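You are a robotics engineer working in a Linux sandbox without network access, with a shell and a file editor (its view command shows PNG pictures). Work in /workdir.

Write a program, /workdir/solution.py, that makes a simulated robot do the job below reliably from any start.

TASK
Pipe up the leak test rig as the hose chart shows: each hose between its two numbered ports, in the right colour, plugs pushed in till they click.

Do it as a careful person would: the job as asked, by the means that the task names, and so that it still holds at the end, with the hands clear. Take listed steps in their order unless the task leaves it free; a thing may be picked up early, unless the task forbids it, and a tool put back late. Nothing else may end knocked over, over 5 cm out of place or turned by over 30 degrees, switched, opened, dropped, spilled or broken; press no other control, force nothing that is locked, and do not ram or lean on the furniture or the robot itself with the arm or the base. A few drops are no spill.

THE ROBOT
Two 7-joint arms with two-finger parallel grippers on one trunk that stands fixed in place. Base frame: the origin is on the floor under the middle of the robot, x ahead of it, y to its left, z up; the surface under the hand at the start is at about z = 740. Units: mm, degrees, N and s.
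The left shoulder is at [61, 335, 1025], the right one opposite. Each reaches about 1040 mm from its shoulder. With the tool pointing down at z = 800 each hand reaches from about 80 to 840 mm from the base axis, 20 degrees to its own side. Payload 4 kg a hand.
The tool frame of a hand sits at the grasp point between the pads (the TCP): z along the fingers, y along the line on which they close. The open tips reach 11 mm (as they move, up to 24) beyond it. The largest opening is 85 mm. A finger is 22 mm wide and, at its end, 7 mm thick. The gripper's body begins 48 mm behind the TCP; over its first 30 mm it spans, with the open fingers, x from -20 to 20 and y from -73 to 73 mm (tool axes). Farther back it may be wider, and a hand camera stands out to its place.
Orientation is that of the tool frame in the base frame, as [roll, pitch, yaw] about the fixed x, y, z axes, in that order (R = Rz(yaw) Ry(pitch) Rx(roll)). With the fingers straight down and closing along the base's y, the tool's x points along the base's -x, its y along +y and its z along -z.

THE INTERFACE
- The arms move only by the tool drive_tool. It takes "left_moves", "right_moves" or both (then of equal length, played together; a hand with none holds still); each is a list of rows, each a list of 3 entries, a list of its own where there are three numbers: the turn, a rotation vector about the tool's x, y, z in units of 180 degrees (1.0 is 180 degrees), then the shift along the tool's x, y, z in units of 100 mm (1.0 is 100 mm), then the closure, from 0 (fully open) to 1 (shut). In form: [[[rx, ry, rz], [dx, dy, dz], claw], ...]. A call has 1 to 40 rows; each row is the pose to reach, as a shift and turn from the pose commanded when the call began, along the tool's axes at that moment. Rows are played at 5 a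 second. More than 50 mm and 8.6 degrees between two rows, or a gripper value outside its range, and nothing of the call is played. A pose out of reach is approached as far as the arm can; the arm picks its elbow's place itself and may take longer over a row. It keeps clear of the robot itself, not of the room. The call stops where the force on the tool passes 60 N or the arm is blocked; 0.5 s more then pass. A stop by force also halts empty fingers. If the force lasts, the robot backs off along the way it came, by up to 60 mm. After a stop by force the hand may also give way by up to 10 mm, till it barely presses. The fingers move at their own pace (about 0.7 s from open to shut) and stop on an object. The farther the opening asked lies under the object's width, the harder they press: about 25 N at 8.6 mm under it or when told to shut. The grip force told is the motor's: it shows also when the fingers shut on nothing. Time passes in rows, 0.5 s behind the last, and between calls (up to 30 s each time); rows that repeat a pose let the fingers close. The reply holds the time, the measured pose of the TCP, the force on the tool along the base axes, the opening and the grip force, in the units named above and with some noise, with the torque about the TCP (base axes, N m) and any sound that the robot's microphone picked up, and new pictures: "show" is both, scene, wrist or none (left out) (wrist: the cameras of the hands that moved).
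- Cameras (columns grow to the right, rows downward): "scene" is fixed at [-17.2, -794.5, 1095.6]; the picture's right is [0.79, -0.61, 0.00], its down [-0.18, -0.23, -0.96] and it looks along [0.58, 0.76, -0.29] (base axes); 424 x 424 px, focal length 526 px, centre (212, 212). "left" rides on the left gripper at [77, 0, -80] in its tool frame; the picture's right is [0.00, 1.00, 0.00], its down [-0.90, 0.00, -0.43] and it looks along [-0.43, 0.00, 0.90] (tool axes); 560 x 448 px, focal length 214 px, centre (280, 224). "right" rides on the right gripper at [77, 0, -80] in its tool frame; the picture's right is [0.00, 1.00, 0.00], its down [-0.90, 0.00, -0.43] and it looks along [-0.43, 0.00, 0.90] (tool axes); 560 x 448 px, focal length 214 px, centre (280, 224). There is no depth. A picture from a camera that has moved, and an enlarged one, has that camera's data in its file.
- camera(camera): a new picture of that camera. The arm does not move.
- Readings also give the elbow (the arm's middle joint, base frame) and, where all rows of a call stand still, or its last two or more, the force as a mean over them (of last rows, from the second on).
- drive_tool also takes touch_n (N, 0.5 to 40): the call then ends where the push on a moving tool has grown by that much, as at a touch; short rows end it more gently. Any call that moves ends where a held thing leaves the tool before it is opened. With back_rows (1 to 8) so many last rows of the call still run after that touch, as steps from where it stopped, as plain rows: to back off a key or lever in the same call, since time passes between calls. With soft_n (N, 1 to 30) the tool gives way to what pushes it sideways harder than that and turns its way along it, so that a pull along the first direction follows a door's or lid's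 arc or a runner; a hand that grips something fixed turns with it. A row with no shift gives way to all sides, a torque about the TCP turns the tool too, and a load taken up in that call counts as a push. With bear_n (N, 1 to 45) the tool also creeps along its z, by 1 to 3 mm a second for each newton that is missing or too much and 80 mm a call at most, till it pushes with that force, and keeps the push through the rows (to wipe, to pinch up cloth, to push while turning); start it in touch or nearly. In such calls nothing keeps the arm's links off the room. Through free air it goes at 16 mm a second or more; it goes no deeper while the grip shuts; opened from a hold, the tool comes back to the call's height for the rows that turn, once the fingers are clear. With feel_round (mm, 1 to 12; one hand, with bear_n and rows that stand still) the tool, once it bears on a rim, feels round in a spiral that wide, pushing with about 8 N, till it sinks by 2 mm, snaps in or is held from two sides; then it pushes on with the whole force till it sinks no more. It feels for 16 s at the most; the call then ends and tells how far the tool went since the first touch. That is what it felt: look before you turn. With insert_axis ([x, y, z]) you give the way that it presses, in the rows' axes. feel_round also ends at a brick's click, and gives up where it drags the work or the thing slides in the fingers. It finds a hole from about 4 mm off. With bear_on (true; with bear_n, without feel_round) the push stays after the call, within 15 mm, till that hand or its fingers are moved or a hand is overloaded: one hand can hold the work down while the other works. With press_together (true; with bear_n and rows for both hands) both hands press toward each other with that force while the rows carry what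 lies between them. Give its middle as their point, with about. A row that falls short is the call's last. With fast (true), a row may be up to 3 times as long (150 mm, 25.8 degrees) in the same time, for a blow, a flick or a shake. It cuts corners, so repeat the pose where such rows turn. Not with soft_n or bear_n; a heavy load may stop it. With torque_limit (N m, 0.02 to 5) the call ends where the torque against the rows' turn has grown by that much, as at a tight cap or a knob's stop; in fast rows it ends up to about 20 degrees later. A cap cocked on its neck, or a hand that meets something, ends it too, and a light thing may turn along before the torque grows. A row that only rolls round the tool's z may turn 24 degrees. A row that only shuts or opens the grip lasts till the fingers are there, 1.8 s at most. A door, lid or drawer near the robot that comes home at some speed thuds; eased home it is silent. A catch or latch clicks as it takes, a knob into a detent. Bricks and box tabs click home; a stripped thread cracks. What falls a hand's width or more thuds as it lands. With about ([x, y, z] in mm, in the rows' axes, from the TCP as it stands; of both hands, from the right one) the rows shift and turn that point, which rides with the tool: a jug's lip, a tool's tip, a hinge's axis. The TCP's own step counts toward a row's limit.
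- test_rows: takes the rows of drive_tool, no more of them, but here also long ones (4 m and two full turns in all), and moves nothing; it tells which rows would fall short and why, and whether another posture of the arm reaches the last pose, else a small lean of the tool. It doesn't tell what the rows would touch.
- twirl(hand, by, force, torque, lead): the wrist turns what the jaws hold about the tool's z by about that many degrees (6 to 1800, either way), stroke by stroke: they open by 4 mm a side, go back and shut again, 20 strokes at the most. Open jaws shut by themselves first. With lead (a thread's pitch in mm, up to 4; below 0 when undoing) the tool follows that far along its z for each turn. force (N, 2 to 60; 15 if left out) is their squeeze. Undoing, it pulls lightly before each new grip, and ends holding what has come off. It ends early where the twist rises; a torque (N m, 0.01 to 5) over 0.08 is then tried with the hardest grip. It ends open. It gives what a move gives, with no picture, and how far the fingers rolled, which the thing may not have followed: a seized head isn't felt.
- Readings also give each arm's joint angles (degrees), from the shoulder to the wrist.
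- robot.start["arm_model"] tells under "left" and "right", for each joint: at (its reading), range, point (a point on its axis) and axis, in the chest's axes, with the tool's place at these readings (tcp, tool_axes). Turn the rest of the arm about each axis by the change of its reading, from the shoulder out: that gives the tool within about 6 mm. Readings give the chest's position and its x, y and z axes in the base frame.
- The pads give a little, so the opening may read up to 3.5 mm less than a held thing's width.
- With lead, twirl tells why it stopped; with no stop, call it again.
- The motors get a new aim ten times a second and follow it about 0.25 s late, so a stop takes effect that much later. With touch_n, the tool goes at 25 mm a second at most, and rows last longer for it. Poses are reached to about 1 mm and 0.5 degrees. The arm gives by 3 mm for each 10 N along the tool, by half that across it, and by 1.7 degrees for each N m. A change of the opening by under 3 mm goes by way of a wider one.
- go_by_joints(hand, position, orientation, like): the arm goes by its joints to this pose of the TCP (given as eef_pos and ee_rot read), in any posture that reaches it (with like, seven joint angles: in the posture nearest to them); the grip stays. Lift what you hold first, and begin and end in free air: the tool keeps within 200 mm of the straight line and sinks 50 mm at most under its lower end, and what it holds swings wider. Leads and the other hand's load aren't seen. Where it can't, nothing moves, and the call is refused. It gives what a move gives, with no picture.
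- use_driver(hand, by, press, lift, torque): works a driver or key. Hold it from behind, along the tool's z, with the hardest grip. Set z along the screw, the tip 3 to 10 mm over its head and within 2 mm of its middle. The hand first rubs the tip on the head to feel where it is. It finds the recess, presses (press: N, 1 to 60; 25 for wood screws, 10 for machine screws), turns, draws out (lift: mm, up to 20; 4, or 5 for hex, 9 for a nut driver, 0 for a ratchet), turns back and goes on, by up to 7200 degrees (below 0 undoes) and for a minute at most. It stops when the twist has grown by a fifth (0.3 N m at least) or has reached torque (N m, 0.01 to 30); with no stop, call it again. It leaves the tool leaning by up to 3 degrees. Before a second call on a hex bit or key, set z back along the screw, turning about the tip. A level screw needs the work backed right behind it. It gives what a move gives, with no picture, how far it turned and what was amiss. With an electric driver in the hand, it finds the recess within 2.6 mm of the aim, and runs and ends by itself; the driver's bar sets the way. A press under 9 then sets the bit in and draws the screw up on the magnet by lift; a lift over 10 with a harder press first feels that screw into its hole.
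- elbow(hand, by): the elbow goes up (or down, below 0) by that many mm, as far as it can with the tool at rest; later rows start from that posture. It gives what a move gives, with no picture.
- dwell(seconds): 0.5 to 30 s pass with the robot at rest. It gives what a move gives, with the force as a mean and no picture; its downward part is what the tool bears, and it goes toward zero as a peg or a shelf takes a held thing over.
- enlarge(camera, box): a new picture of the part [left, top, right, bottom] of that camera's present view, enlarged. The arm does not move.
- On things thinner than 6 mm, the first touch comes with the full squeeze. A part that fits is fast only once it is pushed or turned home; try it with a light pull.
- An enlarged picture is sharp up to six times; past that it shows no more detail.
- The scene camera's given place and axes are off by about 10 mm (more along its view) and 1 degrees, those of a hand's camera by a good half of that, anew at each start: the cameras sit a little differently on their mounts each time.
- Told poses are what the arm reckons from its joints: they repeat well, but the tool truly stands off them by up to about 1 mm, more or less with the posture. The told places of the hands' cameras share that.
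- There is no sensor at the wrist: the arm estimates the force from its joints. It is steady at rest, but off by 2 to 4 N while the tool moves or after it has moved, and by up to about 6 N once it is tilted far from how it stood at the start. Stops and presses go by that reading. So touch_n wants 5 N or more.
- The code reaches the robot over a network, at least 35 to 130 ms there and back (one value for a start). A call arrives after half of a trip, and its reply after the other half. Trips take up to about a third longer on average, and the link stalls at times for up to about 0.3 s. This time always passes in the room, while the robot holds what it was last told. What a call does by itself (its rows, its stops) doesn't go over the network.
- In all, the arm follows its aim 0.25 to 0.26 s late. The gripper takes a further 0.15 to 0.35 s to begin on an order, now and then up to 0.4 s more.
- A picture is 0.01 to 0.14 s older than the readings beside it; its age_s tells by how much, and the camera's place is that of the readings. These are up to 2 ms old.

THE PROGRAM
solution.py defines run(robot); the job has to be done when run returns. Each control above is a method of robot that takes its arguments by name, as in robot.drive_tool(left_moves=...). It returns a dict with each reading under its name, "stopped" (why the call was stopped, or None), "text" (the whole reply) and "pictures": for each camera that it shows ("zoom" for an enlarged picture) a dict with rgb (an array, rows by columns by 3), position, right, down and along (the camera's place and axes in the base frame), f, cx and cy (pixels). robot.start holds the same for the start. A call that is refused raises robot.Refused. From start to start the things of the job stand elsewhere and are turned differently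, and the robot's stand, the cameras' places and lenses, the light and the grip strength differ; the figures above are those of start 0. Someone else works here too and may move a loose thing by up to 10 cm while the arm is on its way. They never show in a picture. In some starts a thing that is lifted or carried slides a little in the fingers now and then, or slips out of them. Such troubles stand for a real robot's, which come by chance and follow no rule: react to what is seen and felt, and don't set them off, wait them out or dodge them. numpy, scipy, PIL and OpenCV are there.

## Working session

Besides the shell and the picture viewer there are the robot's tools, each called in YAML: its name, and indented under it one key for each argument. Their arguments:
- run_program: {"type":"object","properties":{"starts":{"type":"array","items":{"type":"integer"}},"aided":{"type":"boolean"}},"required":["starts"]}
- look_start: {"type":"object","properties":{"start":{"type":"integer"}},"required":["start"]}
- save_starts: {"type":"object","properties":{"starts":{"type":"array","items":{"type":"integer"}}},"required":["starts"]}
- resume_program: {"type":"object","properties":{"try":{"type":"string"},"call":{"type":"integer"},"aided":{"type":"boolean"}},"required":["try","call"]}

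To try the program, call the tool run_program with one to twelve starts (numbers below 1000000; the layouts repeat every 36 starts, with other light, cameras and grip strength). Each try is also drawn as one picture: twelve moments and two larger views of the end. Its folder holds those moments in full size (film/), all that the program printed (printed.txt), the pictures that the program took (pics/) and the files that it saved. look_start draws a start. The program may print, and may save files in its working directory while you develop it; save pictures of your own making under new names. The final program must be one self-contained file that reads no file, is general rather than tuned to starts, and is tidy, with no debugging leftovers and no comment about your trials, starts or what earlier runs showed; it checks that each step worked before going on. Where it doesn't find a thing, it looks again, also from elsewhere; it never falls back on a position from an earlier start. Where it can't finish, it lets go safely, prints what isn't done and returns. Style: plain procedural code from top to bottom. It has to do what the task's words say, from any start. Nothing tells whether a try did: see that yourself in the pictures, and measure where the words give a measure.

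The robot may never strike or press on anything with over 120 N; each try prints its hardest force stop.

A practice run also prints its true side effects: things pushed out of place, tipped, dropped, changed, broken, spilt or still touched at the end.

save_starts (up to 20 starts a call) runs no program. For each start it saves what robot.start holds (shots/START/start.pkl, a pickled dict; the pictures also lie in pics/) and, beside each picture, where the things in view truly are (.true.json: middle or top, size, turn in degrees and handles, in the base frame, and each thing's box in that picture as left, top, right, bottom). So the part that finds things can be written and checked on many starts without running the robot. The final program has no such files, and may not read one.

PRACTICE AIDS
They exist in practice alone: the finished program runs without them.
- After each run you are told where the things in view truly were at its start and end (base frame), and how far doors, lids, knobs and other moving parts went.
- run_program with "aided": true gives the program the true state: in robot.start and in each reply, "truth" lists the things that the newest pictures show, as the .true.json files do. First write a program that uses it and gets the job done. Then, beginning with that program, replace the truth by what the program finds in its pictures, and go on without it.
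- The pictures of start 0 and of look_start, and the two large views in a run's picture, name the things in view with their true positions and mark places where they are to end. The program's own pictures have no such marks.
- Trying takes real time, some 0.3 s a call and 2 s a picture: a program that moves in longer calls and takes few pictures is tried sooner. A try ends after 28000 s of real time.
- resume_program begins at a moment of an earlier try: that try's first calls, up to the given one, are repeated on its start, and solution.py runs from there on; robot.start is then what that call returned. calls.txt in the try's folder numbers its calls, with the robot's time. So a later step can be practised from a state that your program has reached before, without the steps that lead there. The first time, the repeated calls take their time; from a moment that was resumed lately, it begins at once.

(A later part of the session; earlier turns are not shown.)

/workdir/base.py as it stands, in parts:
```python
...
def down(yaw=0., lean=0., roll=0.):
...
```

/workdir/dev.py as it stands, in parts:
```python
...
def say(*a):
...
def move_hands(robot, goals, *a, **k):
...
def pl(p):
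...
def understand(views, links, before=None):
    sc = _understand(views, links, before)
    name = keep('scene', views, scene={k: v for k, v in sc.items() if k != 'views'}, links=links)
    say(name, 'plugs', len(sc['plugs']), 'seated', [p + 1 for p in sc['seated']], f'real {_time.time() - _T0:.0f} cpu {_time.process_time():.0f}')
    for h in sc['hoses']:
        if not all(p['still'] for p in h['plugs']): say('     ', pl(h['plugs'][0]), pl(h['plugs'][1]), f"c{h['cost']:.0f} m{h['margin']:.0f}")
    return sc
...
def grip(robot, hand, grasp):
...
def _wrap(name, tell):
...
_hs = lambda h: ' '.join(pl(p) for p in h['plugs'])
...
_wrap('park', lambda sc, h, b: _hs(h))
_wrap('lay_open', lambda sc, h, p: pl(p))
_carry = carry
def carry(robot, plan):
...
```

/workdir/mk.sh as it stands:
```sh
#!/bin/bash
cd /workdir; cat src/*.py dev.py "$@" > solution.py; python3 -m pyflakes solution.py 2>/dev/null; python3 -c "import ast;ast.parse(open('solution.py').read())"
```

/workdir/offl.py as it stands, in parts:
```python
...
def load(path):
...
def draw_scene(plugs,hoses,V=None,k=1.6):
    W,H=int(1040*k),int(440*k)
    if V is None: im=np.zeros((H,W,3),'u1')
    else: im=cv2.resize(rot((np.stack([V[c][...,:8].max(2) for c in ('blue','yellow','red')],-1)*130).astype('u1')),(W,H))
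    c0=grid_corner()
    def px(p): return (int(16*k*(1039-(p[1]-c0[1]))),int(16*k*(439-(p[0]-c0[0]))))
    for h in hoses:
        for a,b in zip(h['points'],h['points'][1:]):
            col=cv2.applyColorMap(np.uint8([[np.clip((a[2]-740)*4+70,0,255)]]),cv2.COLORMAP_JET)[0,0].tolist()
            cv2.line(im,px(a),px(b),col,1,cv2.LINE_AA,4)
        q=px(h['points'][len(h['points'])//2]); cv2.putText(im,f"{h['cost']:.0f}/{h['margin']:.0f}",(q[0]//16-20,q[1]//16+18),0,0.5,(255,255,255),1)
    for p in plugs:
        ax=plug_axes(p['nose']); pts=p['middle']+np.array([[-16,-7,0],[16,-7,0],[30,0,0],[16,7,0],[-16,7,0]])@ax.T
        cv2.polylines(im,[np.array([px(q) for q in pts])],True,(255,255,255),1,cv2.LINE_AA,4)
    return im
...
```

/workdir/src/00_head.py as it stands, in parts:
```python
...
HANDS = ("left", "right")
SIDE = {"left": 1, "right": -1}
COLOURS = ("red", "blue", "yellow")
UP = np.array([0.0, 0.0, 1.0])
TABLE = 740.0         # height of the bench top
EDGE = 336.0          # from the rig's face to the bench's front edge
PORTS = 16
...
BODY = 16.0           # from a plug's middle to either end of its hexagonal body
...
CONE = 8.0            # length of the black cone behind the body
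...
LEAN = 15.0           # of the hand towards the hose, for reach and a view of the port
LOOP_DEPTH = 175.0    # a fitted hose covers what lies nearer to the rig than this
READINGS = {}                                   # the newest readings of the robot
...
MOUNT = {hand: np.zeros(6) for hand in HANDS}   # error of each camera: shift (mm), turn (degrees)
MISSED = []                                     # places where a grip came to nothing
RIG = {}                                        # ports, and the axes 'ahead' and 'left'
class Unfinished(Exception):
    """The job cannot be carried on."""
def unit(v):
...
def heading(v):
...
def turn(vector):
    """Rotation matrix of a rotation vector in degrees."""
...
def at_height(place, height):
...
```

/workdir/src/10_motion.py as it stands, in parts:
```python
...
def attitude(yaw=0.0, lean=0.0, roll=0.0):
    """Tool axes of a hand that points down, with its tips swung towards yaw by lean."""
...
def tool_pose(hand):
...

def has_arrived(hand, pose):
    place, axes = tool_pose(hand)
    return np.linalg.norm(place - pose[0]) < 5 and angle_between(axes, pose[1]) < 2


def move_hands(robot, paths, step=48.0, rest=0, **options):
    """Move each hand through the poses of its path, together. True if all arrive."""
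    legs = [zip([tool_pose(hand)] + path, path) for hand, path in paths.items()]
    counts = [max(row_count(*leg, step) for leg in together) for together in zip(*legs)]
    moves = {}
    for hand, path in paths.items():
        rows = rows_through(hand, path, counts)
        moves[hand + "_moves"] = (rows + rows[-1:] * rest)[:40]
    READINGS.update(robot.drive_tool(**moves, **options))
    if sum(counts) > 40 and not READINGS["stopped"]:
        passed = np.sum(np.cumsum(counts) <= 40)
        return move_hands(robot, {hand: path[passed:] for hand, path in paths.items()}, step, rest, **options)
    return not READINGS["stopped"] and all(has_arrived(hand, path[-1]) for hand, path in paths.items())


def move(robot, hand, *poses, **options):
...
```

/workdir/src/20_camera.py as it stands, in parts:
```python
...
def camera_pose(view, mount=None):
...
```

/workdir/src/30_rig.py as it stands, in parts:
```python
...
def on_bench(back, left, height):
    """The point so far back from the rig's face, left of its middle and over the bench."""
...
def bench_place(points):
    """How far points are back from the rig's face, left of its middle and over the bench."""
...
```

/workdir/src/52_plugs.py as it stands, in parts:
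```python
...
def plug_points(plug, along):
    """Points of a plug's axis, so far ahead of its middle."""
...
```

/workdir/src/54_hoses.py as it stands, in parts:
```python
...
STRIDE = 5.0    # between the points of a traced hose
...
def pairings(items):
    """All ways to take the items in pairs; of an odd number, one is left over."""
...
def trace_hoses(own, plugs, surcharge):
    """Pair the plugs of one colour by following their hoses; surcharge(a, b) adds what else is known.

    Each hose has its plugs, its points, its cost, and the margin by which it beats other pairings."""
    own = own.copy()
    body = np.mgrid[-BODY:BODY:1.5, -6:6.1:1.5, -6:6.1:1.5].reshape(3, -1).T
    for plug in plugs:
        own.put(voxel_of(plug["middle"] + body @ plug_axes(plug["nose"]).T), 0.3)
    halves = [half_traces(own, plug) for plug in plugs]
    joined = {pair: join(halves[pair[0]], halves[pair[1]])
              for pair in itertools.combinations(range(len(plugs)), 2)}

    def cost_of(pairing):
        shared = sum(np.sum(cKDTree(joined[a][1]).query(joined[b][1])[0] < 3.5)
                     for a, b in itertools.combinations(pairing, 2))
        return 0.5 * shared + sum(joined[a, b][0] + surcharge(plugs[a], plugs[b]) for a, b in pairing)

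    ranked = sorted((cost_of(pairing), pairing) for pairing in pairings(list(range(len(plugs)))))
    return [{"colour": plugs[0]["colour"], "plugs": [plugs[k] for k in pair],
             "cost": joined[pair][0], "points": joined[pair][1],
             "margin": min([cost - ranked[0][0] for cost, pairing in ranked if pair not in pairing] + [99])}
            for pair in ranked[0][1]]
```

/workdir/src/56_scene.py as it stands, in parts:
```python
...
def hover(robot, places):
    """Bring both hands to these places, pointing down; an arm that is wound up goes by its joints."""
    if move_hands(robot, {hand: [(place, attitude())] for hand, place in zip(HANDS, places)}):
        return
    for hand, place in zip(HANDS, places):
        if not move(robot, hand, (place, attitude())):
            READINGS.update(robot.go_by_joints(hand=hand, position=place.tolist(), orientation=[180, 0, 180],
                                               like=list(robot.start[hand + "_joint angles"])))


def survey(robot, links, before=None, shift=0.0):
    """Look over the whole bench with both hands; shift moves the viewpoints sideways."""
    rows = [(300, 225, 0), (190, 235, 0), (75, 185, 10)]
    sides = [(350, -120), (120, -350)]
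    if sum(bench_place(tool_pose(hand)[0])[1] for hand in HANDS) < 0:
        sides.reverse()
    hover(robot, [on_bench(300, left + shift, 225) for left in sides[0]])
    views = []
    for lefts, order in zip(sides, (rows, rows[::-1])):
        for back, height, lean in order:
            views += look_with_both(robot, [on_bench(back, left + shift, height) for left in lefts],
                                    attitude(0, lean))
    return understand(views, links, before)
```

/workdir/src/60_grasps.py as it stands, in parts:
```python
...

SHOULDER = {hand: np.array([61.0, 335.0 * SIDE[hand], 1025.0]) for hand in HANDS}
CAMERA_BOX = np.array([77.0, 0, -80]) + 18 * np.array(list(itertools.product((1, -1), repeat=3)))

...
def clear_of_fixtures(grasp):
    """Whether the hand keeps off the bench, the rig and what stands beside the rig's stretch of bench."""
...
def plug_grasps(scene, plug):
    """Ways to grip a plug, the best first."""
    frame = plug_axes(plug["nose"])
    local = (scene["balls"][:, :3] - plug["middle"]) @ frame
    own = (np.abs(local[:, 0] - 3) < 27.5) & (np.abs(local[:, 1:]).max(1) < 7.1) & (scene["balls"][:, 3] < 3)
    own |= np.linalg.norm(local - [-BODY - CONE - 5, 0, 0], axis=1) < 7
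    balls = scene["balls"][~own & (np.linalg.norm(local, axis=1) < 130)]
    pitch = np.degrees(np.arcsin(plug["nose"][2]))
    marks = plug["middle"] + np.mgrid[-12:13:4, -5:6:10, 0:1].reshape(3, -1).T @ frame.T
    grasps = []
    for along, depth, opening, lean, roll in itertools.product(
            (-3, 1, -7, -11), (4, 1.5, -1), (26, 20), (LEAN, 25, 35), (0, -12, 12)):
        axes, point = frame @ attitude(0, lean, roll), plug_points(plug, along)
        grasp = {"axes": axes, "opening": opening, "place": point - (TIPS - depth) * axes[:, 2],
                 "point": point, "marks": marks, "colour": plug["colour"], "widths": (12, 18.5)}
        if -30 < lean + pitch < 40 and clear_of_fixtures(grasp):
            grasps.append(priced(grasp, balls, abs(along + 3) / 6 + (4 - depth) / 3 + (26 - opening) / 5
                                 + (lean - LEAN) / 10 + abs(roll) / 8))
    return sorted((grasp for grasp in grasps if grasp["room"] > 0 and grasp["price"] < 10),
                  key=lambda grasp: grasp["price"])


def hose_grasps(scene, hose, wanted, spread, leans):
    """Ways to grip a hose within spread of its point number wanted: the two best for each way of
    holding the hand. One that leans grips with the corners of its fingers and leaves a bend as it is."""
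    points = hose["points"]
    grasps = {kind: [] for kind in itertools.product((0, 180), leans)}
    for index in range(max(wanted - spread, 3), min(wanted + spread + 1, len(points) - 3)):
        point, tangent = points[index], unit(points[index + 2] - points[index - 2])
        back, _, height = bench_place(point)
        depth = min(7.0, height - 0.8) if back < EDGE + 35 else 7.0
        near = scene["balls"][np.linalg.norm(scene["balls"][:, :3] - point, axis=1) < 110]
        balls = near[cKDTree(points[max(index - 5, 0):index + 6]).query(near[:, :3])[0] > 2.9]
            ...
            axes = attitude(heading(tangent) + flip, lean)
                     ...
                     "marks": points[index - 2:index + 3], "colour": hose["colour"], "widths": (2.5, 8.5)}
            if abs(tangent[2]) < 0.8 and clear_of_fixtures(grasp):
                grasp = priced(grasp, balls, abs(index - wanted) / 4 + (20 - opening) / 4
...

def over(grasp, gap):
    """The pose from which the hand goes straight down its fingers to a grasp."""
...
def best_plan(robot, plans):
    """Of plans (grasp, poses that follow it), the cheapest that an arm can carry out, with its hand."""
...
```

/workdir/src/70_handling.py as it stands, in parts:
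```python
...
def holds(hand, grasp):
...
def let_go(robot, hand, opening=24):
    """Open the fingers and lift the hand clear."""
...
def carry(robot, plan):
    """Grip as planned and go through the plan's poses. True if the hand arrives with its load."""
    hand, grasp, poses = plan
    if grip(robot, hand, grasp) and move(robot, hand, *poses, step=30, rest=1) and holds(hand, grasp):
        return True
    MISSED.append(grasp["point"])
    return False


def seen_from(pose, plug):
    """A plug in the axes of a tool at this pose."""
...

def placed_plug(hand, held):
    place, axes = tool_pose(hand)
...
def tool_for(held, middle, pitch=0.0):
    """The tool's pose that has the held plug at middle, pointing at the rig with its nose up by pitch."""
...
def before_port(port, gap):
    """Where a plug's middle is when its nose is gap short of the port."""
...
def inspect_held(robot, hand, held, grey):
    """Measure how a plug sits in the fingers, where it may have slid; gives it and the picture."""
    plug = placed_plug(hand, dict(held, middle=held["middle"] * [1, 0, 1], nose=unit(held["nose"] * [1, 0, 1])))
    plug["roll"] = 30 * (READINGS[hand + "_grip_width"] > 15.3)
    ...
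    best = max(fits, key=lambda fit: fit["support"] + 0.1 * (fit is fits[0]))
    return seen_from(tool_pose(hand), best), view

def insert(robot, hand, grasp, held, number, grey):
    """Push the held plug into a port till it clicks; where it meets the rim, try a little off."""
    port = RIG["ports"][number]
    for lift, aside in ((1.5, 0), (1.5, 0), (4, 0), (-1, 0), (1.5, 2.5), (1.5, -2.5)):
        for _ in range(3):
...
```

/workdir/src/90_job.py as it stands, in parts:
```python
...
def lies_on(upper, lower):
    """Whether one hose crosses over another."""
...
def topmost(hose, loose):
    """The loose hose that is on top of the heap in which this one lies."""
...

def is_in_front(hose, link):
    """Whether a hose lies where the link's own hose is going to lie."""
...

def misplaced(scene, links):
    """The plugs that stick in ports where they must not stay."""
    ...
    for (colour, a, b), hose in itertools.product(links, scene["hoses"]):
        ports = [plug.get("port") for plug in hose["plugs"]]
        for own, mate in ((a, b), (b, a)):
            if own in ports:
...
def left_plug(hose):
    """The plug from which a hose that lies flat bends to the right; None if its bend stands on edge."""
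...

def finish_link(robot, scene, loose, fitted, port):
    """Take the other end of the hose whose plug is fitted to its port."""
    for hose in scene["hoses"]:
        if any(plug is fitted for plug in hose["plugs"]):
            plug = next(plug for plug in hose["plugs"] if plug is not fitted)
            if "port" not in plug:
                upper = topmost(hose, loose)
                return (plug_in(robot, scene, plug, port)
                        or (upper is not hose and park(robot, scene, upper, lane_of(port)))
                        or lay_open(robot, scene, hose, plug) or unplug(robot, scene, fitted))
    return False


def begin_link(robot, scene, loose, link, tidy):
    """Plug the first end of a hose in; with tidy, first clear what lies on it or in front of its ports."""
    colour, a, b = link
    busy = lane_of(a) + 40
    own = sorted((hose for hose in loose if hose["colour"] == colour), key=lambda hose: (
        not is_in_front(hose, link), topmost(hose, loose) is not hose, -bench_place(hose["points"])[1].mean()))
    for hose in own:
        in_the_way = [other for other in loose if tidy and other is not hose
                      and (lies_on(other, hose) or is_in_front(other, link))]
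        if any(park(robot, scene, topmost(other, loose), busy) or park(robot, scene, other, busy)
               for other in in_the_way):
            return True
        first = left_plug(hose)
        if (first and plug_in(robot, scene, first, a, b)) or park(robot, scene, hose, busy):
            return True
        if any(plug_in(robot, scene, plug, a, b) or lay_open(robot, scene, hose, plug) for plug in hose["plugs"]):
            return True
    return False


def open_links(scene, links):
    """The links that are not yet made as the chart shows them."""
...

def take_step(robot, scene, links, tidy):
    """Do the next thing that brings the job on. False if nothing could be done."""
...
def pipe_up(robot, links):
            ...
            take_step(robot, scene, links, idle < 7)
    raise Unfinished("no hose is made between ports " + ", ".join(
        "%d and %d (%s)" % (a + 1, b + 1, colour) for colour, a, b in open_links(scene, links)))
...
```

View /workdir/v/m.png

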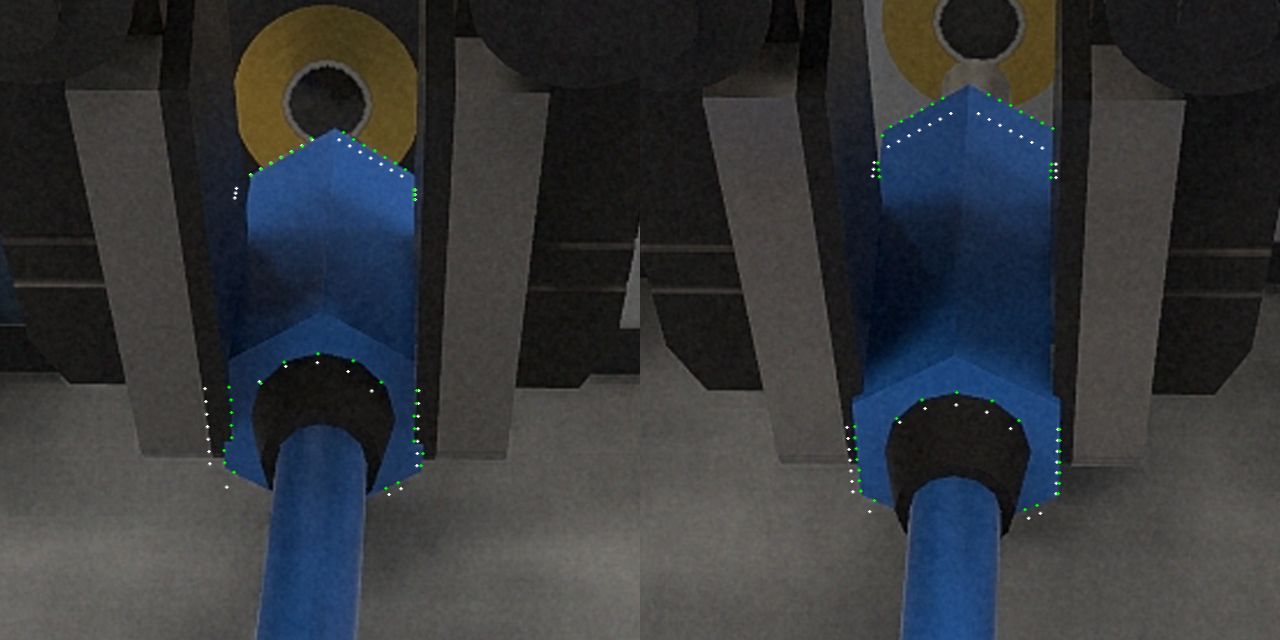

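```bash
cd /workdir && cp -r src v/src_v2
python3 - <<'EOF'
import re
def sub(f,a,b,n=1):
    s=open(f).read(); assert s.count(a)>=1,(f,a); open(f,'w').write(s.replace(a,b) if n==0 else s.replace(a,b,n))
# motion
sub('src/10_motion.py','''def has_arrived(''','''def eased(rows):
    """The rows averaged over a second, which is about one swing of a hanging hose."""
    values = np.array([[0] * 6] * 2 + [row[0] + row[1] for row in rows + rows[-1:] * 2])
    values = ndimage.uniform_filter1d(values, 5, axis=0, mode="nearest")
    return [[row[:3], row[3:], rows[0][2]] for row in values.tolist()]


def has_arrived(''')
sub('src/10_motion.py','def move_hands(robot, paths, step=48.0, rest=0, **options):','def move_hands(robot, paths, step=48.0, rest=0, ease=False, **options):')
sub('src/10_motion.py','''        moves[hand + "_moves"] = (rows + rows[-1:] * rest)[:40]
    READINGS.update(robot.drive_tool(**moves, **options))
    if sum(counts) > 40 and not READINGS["stopped"]:
        passed = np.sum(np.cumsum(counts) <= 40)
        return move_hands(robot, {hand: path[passed:] for hand, path in paths.items()}, step, rest, **options)
''','''        moves[hand + "_moves"] = ((eased(rows[:36]) if ease else rows[:36]) + rows[:36][-1:] * rest)[:40]
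    READINGS.update(robot.drive_tool(**moves, **options))
    if sum(counts) > 36 and not READINGS["stopped"]:
        passed = np.sum(np.cumsum(counts) <= 36)
        return move_hands(robot, {hand: path[passed:] for hand, path in paths.items()}, step, rest, ease, **options)
''')
# hoses: strays
sub('src/54_hoses.py','''    Each hose has its plugs, its points, its cost, and the margin by which it beats other pairings."""''',
'''    Each hose has its plugs, its points, its cost, and the margin by which it beats other pairings.
    A plug that is left over makes a hose with one plug and half its points."""''')
sub('src/54_hoses.py','''    return [{"colour": plugs[0]["colour"], "plugs": [plugs[k] for k in pair],
             "cost": joined[pair][0], "points": joined[pair][1],
             "margin": min([cost - ranked[0][0] for cost, pairing in ranked if pair not in pairing] + [99])}
            for pair in ranked[0][1]]''','''    least, best = ranked[0]
    hoses = [{"colour": plugs[0]["colour"], "plugs": [plugs[k] for k in pair], "points": joined[pair][1],
              "margin": min([cost - least for cost, pairing in ranked if pair not in pairing] + [99])}
             for pair in best]
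    return hoses + [{"colour": plug["colour"], "plugs": [plug], "points": halves[k][0][0], "margin": 0}
                    for k, plug in enumerate(plugs) if not any(k in pair for pair in best)]''')
sub('src/54_hoses.py','Each hose has its plugs, its points, its cost, and the margin','Each hose has its plugs, its points, and the margin')
# hover
sub('src/56_scene.py','''    if move_hands(robot, {hand: [(place, attitude())] for hand, place in zip(HANDS, places)}):
        return
    for hand, place in zip(HANDS, places):
        if not move(robot, hand, (place, attitude())):
            READINGS.update(robot.go_by_joints(hand=hand, position=place.tolist(), orientation=[180, 0, 180],
                                               like=list(robot.start[hand + "_joint angles"])))
''','''    poses = {hand: (place, attitude(SIDE[hand] * max(SIDE[hand] * heading(place - SHOULDER[hand]), 0)))
             for hand, place in zip(HANDS, places)}
    if move_hands(robot, {hand: [pose] for hand, pose in poses.items()}):
        return
    for hand, (place, axes) in poses.items():
        if not move(robot, hand, (place, axes)):
            angles = Rotation.from_matrix(axes).as_euler("xyz", degrees=True)
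            READINGS.update(robot.go_by_joints(hand=hand, position=place.tolist(), orientation=angles.tolist(),
                                               like=list(robot.start[hand + "_joint angles"])))
''')
sub('src/56_scene.py','def survey(robot, links, before=None, shift=0.0):','def survey(robot, links, before, shift):')
sub('src/60_grasps.py','''SHOULDER = {hand: np.array([61.0, 335.0 * SIDE[hand], 1025.0]) for hand in HANDS}
''','')
sub('src/00_head.py','''COLOURS = (''','''SHOULDER = {hand: np.array([61.0, 335.0 * SIDE[hand], 1025.0]) for hand in HANDS}
COLOURS = (''')
# twisted grasps
sub('src/60_grasps.py','''    """Ways to grip a plug, the best first."""''','''    """Ways to grip a plug, the best first. Fingers that come down twisted turn the plug as they shut."""''')
sub('src/60_grasps.py','''    for along, depth, opening, lean, roll in itertools.product(
            (-3, 1, -7, -11), (4, 1.5, -1), (26, 20), (LEAN, 25, 35), (0, -12, 12)):
        axes, point = frame @ attitude(0, lean, roll), plug_points(plug, along)
''','''    for along, depth, (opening, twist), lean, roll in itertools.product(
            (-3, 1, -7, -11), (4, 1.5, -1), ((26, 0), (20, 0), (30, 20), (30, -20)), (LEAN, 25, 35), (0, -12, 12)):
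        axes, point = frame @ attitude(twist, lean, roll), plug_points(plug, along)
''')
sub('src/60_grasps.py','''(4 - depth) / 3 + (26 - opening) / 5
                                 + (lean - LEAN) / 10 + abs(roll) / 8))''','''(4 - depth) / 3 + abs(26 - opening) / 5
                                 + (lean - LEAN) / 10 + abs(roll) / 8 + abs(twist) / 20))''')
sub('src/60_grasps.py','if abs(tangent[2]) < 0.8 and clear_of_fixtures(grasp):','if abs(tangent[2]) < 0.8 and (back < EDGE or depth > 0) and clear_of_fixtures(grasp):')
# carry
sub('src/70_handling.py','''    """Grip as planned and go through the plan's poses. True if the hand arrives with its load."""
    hand, grasp, poses = plan
    if grip(robot, hand, grasp) and move(robot, hand, *poses, step=30, rest=1) and holds(hand, grasp):
        return True
    MISSED.append(grasp["point"])
    return False
''','''    """Grip as planned and go through the plan's poses, letting a hose that hangs free come to rest
    before it is lowered. True if the hand arrives with its load."""
    hand, grasp, poses = plan
    heights = np.array([place[2] - TABLE for place, _ in poses])
    top = np.flatnonzero(heights > heights.max() - 1)[-1]
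    arrived = grip(robot, hand, grasp)
    if arrived and heights[top] > 200:
        arrived = move(robot, hand, *poses[:top + 1], step=36, ease=True)
        READINGS.update(robot.dwell(seconds=2.5))
        poses = poses[top + 1:]
    if arrived and move(robot, hand, *poses, step=24, rest=1, ease=True) and holds(hand, grasp):
        return True
    MISSED.append(grasp["point"])
    return False
''')
sub('src/70_handling.py','''def placed_plug(''','''def centred(held):
    """A held plug as it lies when the fingers have shut on it."""
    return dict(held, middle=held["middle"] * [1, 0, 1], nose=unit(held["nose"] * [1, 0, 1]))


def placed_plug(''')
sub('src/70_handling.py','''placed_plug(hand, dict(held, middle=held["middle"] * [1, 0, 1], nose=unit(held["nose"] * [1, 0, 1])))''','placed_plug(hand, centred(held))')
sub('src/70_handling.py','''    """Measure how a plug sits in the fingers, where it may have slid; gives it and the picture."""''',
'''    """Measure how a plug sits in the fingers, where it may have slid; gives it and the picture.
    The picture tells little of its distance, so a plug that shows where it should is taken to be as far."""''')
sub('src/70_handling.py','''    return seen_from(tool_pose(hand), best), view''','''    ray, slide = unit(plug["middle"] - camera_pose(view)[0]), best["middle"] - plug["middle"]
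    if abs(slide @ np.cross(ray, side)) < 2.5:
        best["middle"] = best["middle"] - (slide @ ray) * unit(best["middle"] - camera_pose(view)[0])
    return seen_from(tool_pose(hand), best), view''')
sub('src/70_handling.py','((1.5, 0), (1.5, 0), (4, 0), (-1, 0), (1.5, 2.5), (1.5, -2.5))','((1.5, 0), (1.5, 0), (-1.5, 0), (4.5, 0), (-4.5, 0), (1.5, 2.5), (1.5, -2.5))')
EOF
cat > src/80_steps.py <<'EOF'


# ---------------------------------------------------------------- steps of the job

def lane_of(port):
    return bench_place(RIG["ports"][port])[1]


def course_of(hose):
    """Points along a hose and its plugs."""
    return np.concatenate([hose["points"]] + [plug_points(plug, np.arange(-20, 31, 5.0)) for plug in hose["plugs"]])


def clearance(points, hoses):
    """How far each of the points is from the nearest of the hoses, seen from above."""
    taken = np.concatenate([course_of(hose) for hose in hoses] + [UP[None]])
    return cKDTree(taken[:, :2]).query(points[..., :2])[0]


def other_hoses(scene, hose):
    return [other for other in scene["hoses"] if other is not hose]


def seen_from_plug(hose, plug):
    """The hose with its points counted from this plug."""
    return hose if plug is hose["plugs"][0] else dict(hose, points=hose["points"][::-1], plugs=hose["plugs"][::-1])


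def hose_pose(grasp, point, swing):
    """The tool's pose that has the gripped spot of a hose at point, turned by the rotation swing."""
    return point + swing @ (grasp["place"] - grasp["point"]), swing @ grasp["axes"]


def turn_onto(direction, wanted, most=180):
    """The turn about the upright, by most degrees at most, that gives a direction the wanted heading."""
    return turn(UP * np.clip((heading(wanted) - heading(direction) + 180) % 360 - 180, -most, most))


def hanging_route(plug, lane):
    """A plug's route, as (middle, pitch), on which its hose hangs free and then sets down in a lane."""
    back, left, _ = bench_place(plug["middle"])
    return [(on_bench(np.clip(back, 90, 130), left, 200), 5), (on_bench(100, left, 335), 15),
            (on_bench(70, lane, 335), 15), (on_bench(70, lane, 305), 15), (on_bench(100, lane, 190), 5)]


def plug_plans(scene, plug, route):
    """Plans to grip a plug, take it clear of the rig and then along a route."""
    plans = []
    for grasp in plug_grasps(scene, plug):
        held = centred(seen_from(over(grasp, 0), plug))
        back, _, height = bench_place(plug["middle"])
        clear = grasp["place"] - max(55 - back, 0) * RIG["ahead"] + (0 if "port" in plug else 5) * UP
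        poses = [(clear, grasp["axes"]), (clear + max(60 - height, 0) * UP, grasp["axes"])]
        plans.append((grasp, poses + [tool_for(held, middle, pitch) for middle, pitch in route]))
    return plans


def leg_plans(scene, hose, plug, route):
    """Plans to grip the hose behind a plug, turn the plug towards the rig and take it along a route.
    High up the plug hangs under the hand; low down it trails in front of it."""
    plans = []
    for grasp, most in itertools.product(hose_grasps(scene, seen_from_plug(hose, plug), 4, 20, (0, 20, -20)),
                                         (100, 45)):
        behind = BODY + CONE + STRIDE * grasp["index"]
        swing = turn_onto(-grasp["tangent"], RIG["ahead"], most)
        lifted = at_height(grasp["point"], max(grasp["point"][2] - TABLE + 15, 45))
        poses = [hose_pose(grasp, lifted - max(50 - bench_place(plug["middle"])[0], 0) * RIG["ahead"], np.eye(3))]
        for middle, _ in route:
            share = np.interp(middle[2] - TABLE, (45, 300), (1, 0.25))
            poses.append(hose_pose(grasp, middle - behind * (share * RIG["ahead"] + 0.7 * (1 - share) * UP), swing))
        plans.append((dict(grasp, price=grasp["price"] + 2 + (100 - most) / 50), poses))
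    return plans


def plug_in(robot, scene, plug, port, landing=None):
    """Take a plug to a port and push it home. With a landing, the whole hose is lifted clear of the others
    and its far end is laid down in front of that port. False if the plug cannot be got at."""
    back, left, _ = bench_place(plug["middle"])
    lane = lane_of(port)
    if landing is None:
        route = [(on_bench(max(back, 60), left, 70), 0)]
    else:
        drop = lane_of(landing) + 50
        route = hanging_route(plug, drop) + [(on_bench(100, (drop + lane) / 2, 110), 0)]
    route += [(on_bench(55, lane, 70), 0), (before_port(RIG["ports"][port], 14), 0)]
    plan = best_plan(robot, plug_plans(scene, plug, route))
    if plan is None:
        return False
    hand, grasp, _ = plan
    held = seen_from(over(grasp, 0), plug)
    grey = scene["views"][HANDS.index(hand)]["grey"]
    if carry(robot, plan) and not insert(robot, hand, grasp, held, port, grey):
        held = centred(held)
        move(robot, hand, tool_for(held, on_bench(70, lane, 45)), tool_for(held, on_bench(90, lane, 28)), step=20)
    let_go(robot, hand)
    return True


def shift(robot, plans):
    """Carry out the best of the plans and let go. False if none of them is possible."""
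    plan = best_plan(robot, plans)
    if plan is not None:
        carry(robot, plan)
        let_go(robot, plan[0], plan[1]["widths"][0] + 14)
    return plan is not None


def unplug(robot, scene, plug):
    """Pull a plug out of its port and lay it down."""
    return shift(robot, plug_plans(scene, plug, [(on_bench(100, lane_of(plug["port"]), 28), 0)]))


def free_lanes(scene, hose, busy):
    """The three best lanes along the bench's front edge in which to park a hose, each with its price.
    Lanes to the right of busy have work going on in front of them."""
    lanes = np.arange(lane_of(-1) - 55, lane_of(0) + 105, 10)
    strips = on_bench(np.arange(205, 421, 15)[:, None], lanes[:, None, None], 0)
    prices = (np.maximum(58 - clearance(strips, other_hoses(scene, hose)), 0).mean(1) / 3 + 0.7 * (lanes < busy)
              + np.abs(lanes - bench_place(hose["points"])[1].mean()) / 250)
    best = []
    for price, lane in sorted(zip(prices, lanes)):
        if len(best) < 3 and all(abs(lane - other) > 45 for other, _ in best):
            best.append((lane, price))
    return best


def park(robot, scene, hose, busy):
    """Lift a loose hose by its bend till it hangs free, and lay it down at the bench's front edge
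    with its plugs side by side, out of the way of the fitted hoses."""
    middle = len(hose["points"]) // 2
    bend, ends = hose["points"][middle], np.mean([plug["middle"] for plug in hose["plugs"]], axis=0)
    back, left, _ = bench_place(0.8 * ends + 0.2 * bend)
    plans = []
    for grasp, (lane, price), (depth, tilt), side in itertools.product(
            hose_grasps(scene, hose, middle, 9, (30, -30, 15, -15, 0)), free_lanes(scene, hose, busy),
            ((420, 0), (420, 18), (395, 30)), (1, -1)):
        swing = turn_onto(grasp["tangent"], side * RIG["left"])
        backwards = max(-unit(swing @ (ends - bend)) @ RIG["ahead"], 0)
        way = [(0.7 * grasp["point"] + 0.3 * ends + 130 * UP, np.eye(3)),
               (on_bench(np.clip(back, 90, 190), left, 280), np.eye(3))]
        way += [(on_bench(depth - short, lane, height), turn(tilt * part * RIG["left"]) @ swing)
                for short, height, part in ((270, 280, 0), (260, 230, 0), (215, 200, 0),
                                            (120, 155, 0.5), (45, 80, 1), (0, 14, 1))]
        plans.append((dict(grasp, price=grasp["price"] + price + tilt / 20 + 3 * backwards),
                      [hose_pose(grasp, *pose) for pose in way]))
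    return shift(robot, plans)


def lay_out(robot, scene, hose):
    """Lift a loose hose by one end till it hangs free, and lay it down again, wide open, where there is room."""
    lanes = np.arange(lane_of(-1), lane_of(0), 10)
    patch = on_bench(*np.mgrid[50:231:15, -75:76:25, 0:1].reshape(3, -1, 1))
    gaps = clearance(patch + lanes[:, None, None] * RIG["left"], other_hoses(scene, hose))
    lane = lanes[np.argmin(np.maximum(25 - gaps, 0).mean(1) + np.abs(lanes - bench_place(hose["points"][0])[1]) / 300)]
    plans = []
    for plug in hose["plugs"]:
        route = hanging_route(plug, lane) + [(on_bench(115, lane, 18), 0)]
        plans += plug_plans(scene, plug, route) + leg_plans(scene, hose, plug, route)
    return shift(robot, plans)


def lay_open(robot, scene, hose, plug):
    """Grip a half fitted hose behind its free plug, and lay that plug in the open, facing the rig."""
    ends = seen_from_plug(hose, plug)
    others = other_hoses(scene, hose) + [{"points": ends["points"][45:], "plugs": ends["plugs"][1:]}]
    spots = on_bench(*np.mgrid[70:221:10, -400:441:10, 8:9].reshape(3, -1, 1))
    gaps = clearance(spots[:, None] + np.arange(-40, 31, 10)[:, None] * RIG["ahead"], others).min(1)
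    costs = np.linalg.norm(spots - plug["middle"], axis=1) / 50 + np.maximum(38 - gaps, 0) / 4
    spot = spots[np.argmin(costs + 9 * (np.linalg.norm(spots - ends["plugs"][1]["middle"], axis=1) > 220))]
    return shift(robot, leg_plans(scene, hose, plug, [(at_height(spot, 45), 0), (at_height(spot, 15), 0)]))
EOF
python3 - <<'EOF'
def sub(f,a,b,n=1):
    s=open(f).read(); assert s.count(a)>=1,(f,a); open(f,'w').write(s.replace(a,b,n))
f='/workdir/src/90_job.py'
s=open(f).read()
i=s.index('def is_in_front'); j=s.index('def misplaced')
s=s[:i]+'''def is_in_front(hose, first, last):
    """Whether a hose lies where one that is fitted between these ports is going to lie."""
    back, left, _ = bench_place(course_of(hose))
    return np.any((back < LOOP_DEPTH) & (left < lane_of(first) + 15) & (left > lane_of(last) - 35))


'''+s[j:]
i=s.index('def finish_link'); j=s.index('def open_links')
s=s[:i]+'''def finish_link(robot, scene, loose, fitted, port):
    """Take the other end of the hose whose plug is fitted to its port; failing that, take the hose off again."""
    hose = next(hose for hose in scene["hoses"] if any(plug is fitted for plug in hose["plugs"]))
    upper = topmost(hose, loose)
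    return any(plug_in(robot, scene, plug, port) or (upper is not hose and park(robot, scene, upper, lane_of(port)))
               or lay_open(robot, scene, hose, plug)
               for plug in hose["plugs"] if "port" not in plug) or unplug(robot, scene, fitted)


def begin_link(robot, scene, loose, link, idle):
    """Plug the first end of a hose in. Unless that has come to nothing for long, first clear away
    what lies on the hose or in front of its ports."""
    colour, a, b = link
    landing = min(b + 2, PORTS - 1) if b + 1 in scene["seated"] else b
    busy = lane_of(a) + 40
    own = sorted((hose for hose in loose if hose["colour"] == colour), key=lambda hose: (
        not is_in_front(hose, a, landing), topmost(hose, loose) is not hose, -bench_place(hose["points"])[1].mean()))
    for hose in own:
        in_the_way = [other for other in loose if idle < 7 and other is not hose
                      and (lies_on(other, hose) or is_in_front(other, a, landing))]
        if any(park(robot, scene, topmost(other, loose), busy) or park(robot, scene, other, busy)
               for other in in_the_way):
            return True
        first = left_plug(hose)
        if first and plug_in(robot, scene, first, a, landing):
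            return True
        if (idle % 4 < 3 and lay_out(robot, scene, hose)) or park(robot, scene, hose, busy):
            return True
    return False


'''+s[j:]
i=s.index('def take_step'); j=s.index('    raise Unfinished("no hose is made')
s=s[:i]+'''def take_step(robot, scene, links, idle):
    """Do the next thing that brings the job on. False if nothing could be done."""
    seated = scene["seated"]
    free = [hose for hose in scene["hoses"] if not any("port" in plug for plug in hose["plugs"])]
    loose = [hose for hose in free if len(hose["plugs"]) == 2]
    if any(lay_out(robot, scene, hose) for hose in free if len(hose["plugs"]) == 1):
        return True
    if len(scene["plugs"]) == PORTS and any(unplug(robot, scene, plug) for plug in misplaced(scene, links)):
        return True
    if any(plug_in(robot, scene, plug, port) for port, plug in seated.items() if plug["out"] >= 4.5):
        return True
    for _, a, b in links:
        if (a in seated) != (b in seated):
            return finish_link(robot, scene, loose, *((seated[a], b) if a in seated else (seated[b], a)))
    return any(begin_link(robot, scene, loose, link, idle) for link in open_links(scene, links)[:1])


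def look_over(robot, links, before, idle):
    """Survey the bench; where a plug is missing or a hose is hard to follow, again from other places."""
    scenes = []
    for shift in np.roll([0, 40, -40], -idle):
        scenes.append(survey(robot, links, before, shift))
        if len(scenes[-1]["plugs"]) == PORTS and all(hose["margin"] > 8 for hose in scenes[-1]["hoses"]):
            break
    return max(reversed(scenes), key=lambda scene: len(scene["plugs"]))


def pipe_up(robot, links):
    """Look and act in turns till all links are made, or till nothing has come of many turns."""
    scene, most, idle = None, 0, 0
    while idle < 16:
        scene = look_over(robot, links, scene, idle)
        if not open_links(scene, links):
            return
        most, idle = (len(scene["seated"]), 0) if len(scene["seated"]) > most else (most, idle + 1)
        take_step(robot, scene, links, idle)
'''+s[j:]
open(f,'w').write(s)
sub(f,'''        ports = [plug.get("port") for plug in hose["plugs"]]
''','''        ports = [plug.get("port") for plug in hose["plugs"]] + [None]
''')
f='/workdir/dev.py'
sub(f,'''say('     ', pl(h['plugs'][0]), pl(h['plugs'][1]), f"c{h['cost']:.0f} m{h['margin']:.0f}")''','''say('     ', _hs(h), f"m{h['margin']:.0f}")''')
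sub(f,'''_wrap('lay_open',''','''_wrap('lay_out', lambda sc, h: _hs(h))
_wrap('lay_open',''')
sub('/workdir/offl.py',"{h['cost']:.0f}/","")
EOF
cd /workdir; cat t5.py; grep -n "def on_bench" -A12 src/30_rig.py; grep -n "def look_with_both" -A8 src/*.py
```

```text
import offl
from offl import *
LINKS=[('yellow', 0, 2), ('yellow', 1, 3), ('blue', 4, 8), ('blue', 5, 7), ('blue', 6, 9), ('red', 10, 13), ('red', 11, 14), ('red', 12, 15)]
offl.make_room=lambda *a:None
offl.in_reach=lambda *a:True
def c(robot,plan):
    g=plan[1]; print('   carry',plan[0],np.round(bench_place(g['point'])),g.get('index'),round(g['room'],1),round(g['price'],1),'->',np.round(bench_place(plan[2][-1][0]))); return False
offl.carry=c; offl.let_go=lambda *a:None
for s in S8:
    d=pickle.load(open(f'v/sc_{s}.pkl','rb')); RIG.update(d['RIG']); sc=d['scene']; sc['views']=[{'grey':1}]*2
    print(s,[None if left_plug(h) is None else int(np.cross(left_plug(h)['middle']-np.mean([p['middle'] for p in h['plugs']],0),h['points'][34]-h['points'][0])[2]>0) for h in sc['hoses']]); t=time.time(); print(s, [(i,j) for i,a in enumerate(sc['hoses']) for j,b in enumerate(sc['hoses']) if lies_on(a,b)], [len(plug_grasps(sc,p))>0 and round(plug_grasps(sc,p)[0]['price'],1) for h in sc['hoses'] for p in h['plugs']])
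    t=time.time();take_step(None,sc,LINKS,True); print('   t',round(time.time()-t,2))
150:def on_bench(back, left, height):
151-    """The point so far back from the rig's face, left of its middle and over the bench."""
152-    return RIG["middle"] - back * RIG["ahead"] + left * RIG["left"] + (TABLE + height) * UP
153-
154-
155-def bench_place(points):
156-    """How far points are back from the rig's face, left of its middle and over the bench."""
157-    offsets = points - on_bench(0, 0, 0)
158-    return -offsets @ RIG["ahead"], offsets @ RIG["left"], offsets @ UP
src/30_rig.py:106:def look_with_both(robot, places, axes):
src/30_rig.py-107-    move_hands(robot, {hand: [(place, axes)] for hand, place in zip(HANDS, places)}, rest=1)
src/30_rig.py-108-    return [look(robot, hand) for hand in HANDS]
src/30_rig.py-109-
src/30_rig.py-110-
src/30_rig.py-111-def find_row(robot):
src/30_rig.py-112-    """Look for the whole row of ports, from one place after another."""
src/30_rig.py-113-    for x, y, z, lean in ((470, 0, 940, 38), (500, 70, 970, 32), (440, -70, 960, 38), (420, 30, 1000, 25)):
src/30_rig.py-114-        views = look_with_both(robot, [np.array([x, y + SIDE[hand] * 160.0, z]) for hand in HANDS],
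```

```bash
cd /workdir && sed -i 's/take_step(None,sc,LINKS,True)/take_step(None,sc,LINKS,0)/' t5.py && python3 t5.py 2>&1 | grep -v "^[0-9]* \[" | tr '\n' ' '; cat > xr.py <<'EOF'

import glob as _glob
def run(robot):
    READINGS.update(robot.start)
    t = robot.start['time']
    path, steps = min(eval(open('/workdir/v/resume.txt').read()), key=lambda e: abs(e[0] - t))[1:]
    d = _pickle.load(open(sorted(_glob.glob('/workdir/runs/%s/*_scene.pkl' % path))[0], 'rb'))
    MOUNT.update(d['MOUNT']); RIG.update(d['RIG'])
    scene = None
    for k in range(steps + 1):
        scene = look_over(robot, d['links'], scene, 0)
        if k < steps and open_links(scene, d['links']): take_step(robot, scene, d['links'], 0)
EOF
./mk.sh xr.py; awk '$2>=181 && $2<=187' runs/012_start14/calls.txt; awk '$2>=325 && $2<=333' runs/012_start14/calls.txt
echo "[(184,'012_start14',3),(330,'012_start14',2),(64,'012_start8',2)]" > v/resume.txt
```

```text
   carry left [163. 343.   9.] None 10.8 0.0 -> [ 52. 331.  51.]    t 0.3    carry left [253. 151.   8.] 35 0.0 7.7 -> [420. 373.  34.]    t 0.1    carry left [290. 291.  10.] 34 5.9 0.5 -> [420. 413.  34.]    t 0.24    carry left [297. 207.   5.] 34 4.4 0.8 -> [420. 257.  37.]    t 0.24    carry left [261. 214.  11.] 35 4.0 4.2 -> [420. 298.  34.]    t 0.24    carry left [249. 222.   3.] 34 7.7 0.7 -> [420. 233.  39.]    t 0.24    carry left [217. 356.  44.] 32 7.7 1.9 -> [420. 243.  34.]    t 0.22    carry left [311. 217.   2.] 34 7.9 0.7 -> [420. 234.  40.]    t 0.22    carry left [204. 230.   6.] 33 3.7 1.0 -> [420. 408.  36.]    t 0.25    carry left [279. 277.   6.] 34 3.6 0.8 -> [420. 294.  35.]    t 0.23 169 181.0 s drive_tool
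170 183.1 s drive_tool
171 185.2 s drive_tool
172 186.2 s drive_tool
173 186.3 s camera
174 186.3 s camera
338 327.1 s drive_tool
339 328.2 s drive_tool
340 329.8 s drive_tool
```

resume_program:
  try: "012_start14"
  call: 171

```text
start 14: the program ran to its end; ended at 401 s after 206 calls; force stops 0; side effects: none; picture: runs/016_start14/film.png
truly, at the start (base frame, mm): yellow hose middle [426.0, 361.0, 744.0]; yellow hose plug middle [538.0, 343.0, 748.0], turned -111.0 degrees; yellow hose plug middle [522.0, 300.0, 748.0], turned -111.0 degrees; yellow hose middle [382.0, 115.0, 747.0]; yellow hose plug middle [496.0, 115.0, 748.0], turned -102.0 degrees; yellow hose plug middle [488.0, 74.0, 748.0], turned -100.0 degrees; blue hose middle [369.0, 174.0, 746.0]; blue hose plug middle [474.0, 221.0, 748.0], turned -77.0 degrees; blue hose plug middle [479.0, 184.0, 749.0], turned -71.0 degrees; blue hose middle [389.0, 21.0, 744.0]; blue hose plug middle [502.0, 22.0, 748.0], turned -101.0 degrees; blue hose plug middle [493.0, -23.0, 748.0], turned -101.0 degrees; blue hose middle [336.0, -223.0, 744.0]; blue hose plug middle [433.0, -164.0, 748.0], turned -70.0 degrees; blue hose plug middle [449.0, -207.0, 748.0], turned -70.0 degrees; red hose middle [372.0, -88.0, 744.0]
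truly, at the end (base frame, mm): yellow hose middle [470.0, 239.0, 757.0]; yellow hose plug middle [579.0, 283.0, 770.0], turned -90.0 degrees; yellow hose plug middle [580.0, 194.0, 770.0], turned -90.0 degrees; yellow hose middle [373.0, 95.0, 762.0]; yellow hose plug middle [484.0, 97.0, 747.0], turned -21.0 degrees; yellow hose plug middle [483.0, 97.0, 762.0], turned -1.0 degrees; blue hose middle [249.0, 208.0, 743.0]; blue hose plug middle [361.0, 221.0, 748.0], turned -94.0 degrees; blue hose plug middle [359.0, 193.0, 748.0], turned -86.0 degrees; blue hose middle [388.0, 18.0, 744.0]; blue hose plug middle [502.0, 23.0, 748.0], turned -100.0 degrees; blue hose plug middle [494.0, -23.0, 748.0], turned -99.0 degrees; blue hose middle [336.0, -223.0, 744.0]; blue hose plug middle [433.0, -164.0, 748.0], turned -70.0 degrees; blue hose plug middle [449.0, -207.0, 748.0], turned -70.0 degrees; red hose middle [372.0, -88.0, 744.0]
```

resume_program:
  try: "012_start8"
  call: 57

```text
start 8: the program ran to its end; ended at 223 s after 157 calls; force stops 0; side effects: hose blue5 a on the floor; hose blue5 b on the floor; picture: runs/017_start8/film.png
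truly, at the start (base frame, mm): yellow hose middle [572.0, 372.0, 744.0]; yellow hose plug middle [669.0, 435.0, 748.0], turned -69.0 degrees; yellow hose plug middle [689.0, 374.0, 748.0], turned -76.0 degrees; yellow hose middle [509.0, 209.0, 744.0]; yellow hose plug middle [623.0, 218.0, 748.0], turned -97.0 degrees; yellow hose plug middle [617.0, 173.0, 748.0], turned -97.0 degrees; blue hose middle [528.0, 344.0, 746.0]; blue hose plug middle [639.0, 385.0, 748.0], turned -82.0 degrees; blue hose plug middle [640.0, 301.0, 748.0], turned -98.0 degrees; blue hose middle [535.0, 122.0, 744.0]; blue hose plug middle [648.0, 114.0, 748.0], turned -106.0 degrees; blue hose plug middle [635.0, 69.0, 748.0], turned -106.0 degrees; blue hose middle [487.0, -82.0, 746.0]; blue hose plug middle [572.0, -150.0, 749.0], turned -136.0 degrees; blue hose plug middle [587.0, -126.0, 748.0], turned -107.0 degrees; red hose middle [598.0, -22.0, 744.0]
truly, at the end (base frame, mm): yellow hose middle [575.0, 371.0, 744.0]; yellow hose plug middle [674.0, 433.0, 748.0], turned -68.0 degrees; yellow hose plug middle [689.0, 374.0, 748.0], turned -76.0 degrees; yellow hose middle [509.0, 209.0, 744.0]; yellow hose plug middle [623.0, 218.0, 748.0], turned -97.0 degrees; yellow hose plug middle [617.0, 173.0, 748.0], turned -97.0 degrees; blue hose middle [350.0, 371.0, 6.0]; blue hose plug middle [232.0, 373.0, 8.0], turned -78.0 degrees; blue hose plug middle [255.0, 304.0, 9.0], turned -69.0 degrees; blue hose middle [535.0, 122.0, 744.0]; blue hose plug middle [648.0, 114.0, 748.0], turned -106.0 degrees; blue hose plug middle [635.0, 69.0, 748.0], turned -106.0 degrees; blue hose middle [487.0, -82.0, 746.0]; blue hose plug middle [572.0, -150.0, 749.0], turned -136.0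 degrees; blue hose plug middle [587.0, -126.0, 748.0], turned -107.0 degrees; red hose middle [598.0, -22.0, 744.0]
```

```bash
cd /workdir; ./brief.sh runs/016_start14 200; ./brief.sh runs/017_start8 200; python3 tv.py 4 016:14:2,4:180:130 017:8:2,3:330:130
```

```text
[196] #001 s2
[212] #002 s2 PLUG_IN y(101,140,10 y-34 p0) -> 2 -> plug_in False LAY_OUT y(92,163,12 y-6 p8) y(101,140,10 y-34 p0) l [188 200 15.] i16 y-34 t0 o20 r5.1 p5.0 w5.1 to [219 145 35.]
[250] #003 s2 PLUG_IN y(112,158,10 y2 p2) -> 2 -> plug_in False LAY_OUT y(111,141,10 y15 p3) y(112,158,10 y2 p2) l [178 156 9.] i8 y2 t0 o20 r3.7 p3.0 w4.7 to [179 145 35.]
[291] #004 !15 s2
[307] #005 !15 s2
[325] #006 !15 s2 LAY_OUT y(108,142,24 y-4 p-3) l [111 142 24.] y-4 t12 o26 r9.2 p0.0 w16.0
[368] #007 !15 s2
[384] #008 !15 s2
[401] #009 !15 s2

[77] #001 !15 s0
[93] #002 !15 s0
[109] #003 !15 s0 LAY_OUT b(239,371,10 y-4 p1) l [242 371 10.] y-4 t16 o26 r18.3 p0.0 w15.8 short {'left': ([123.0 225.0 38.0] [0.4 0.9 6.0] 0.6 [-0.7 -0.4 10.2])} [] CARRY FAILED 15.8 [] short {'left': ([139.0 225.0 175.0] [-0.2 0.4 -5.1] 0.4 [0.9 0.1 -0.4])} []
[148] #004 s0 PARK b(110,226,23 y-1 p-6) b(109,223,8 y-0 p2) l [280 219 50.] i30 y-1 t30 o20 r6.8 p1.9 w5.3 to [420 397 34.] heard ['heard: thud thud']
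[192] #005 !14 s0
[208] #006 !14 s0
[223] #007 !14 s0
```

```bash
cd /workdir && python3 tv.py 6 016:14:3,4,7:150:90 017:8:1:370:90 017:8:4:225:90 
```

```text
(no output)
```

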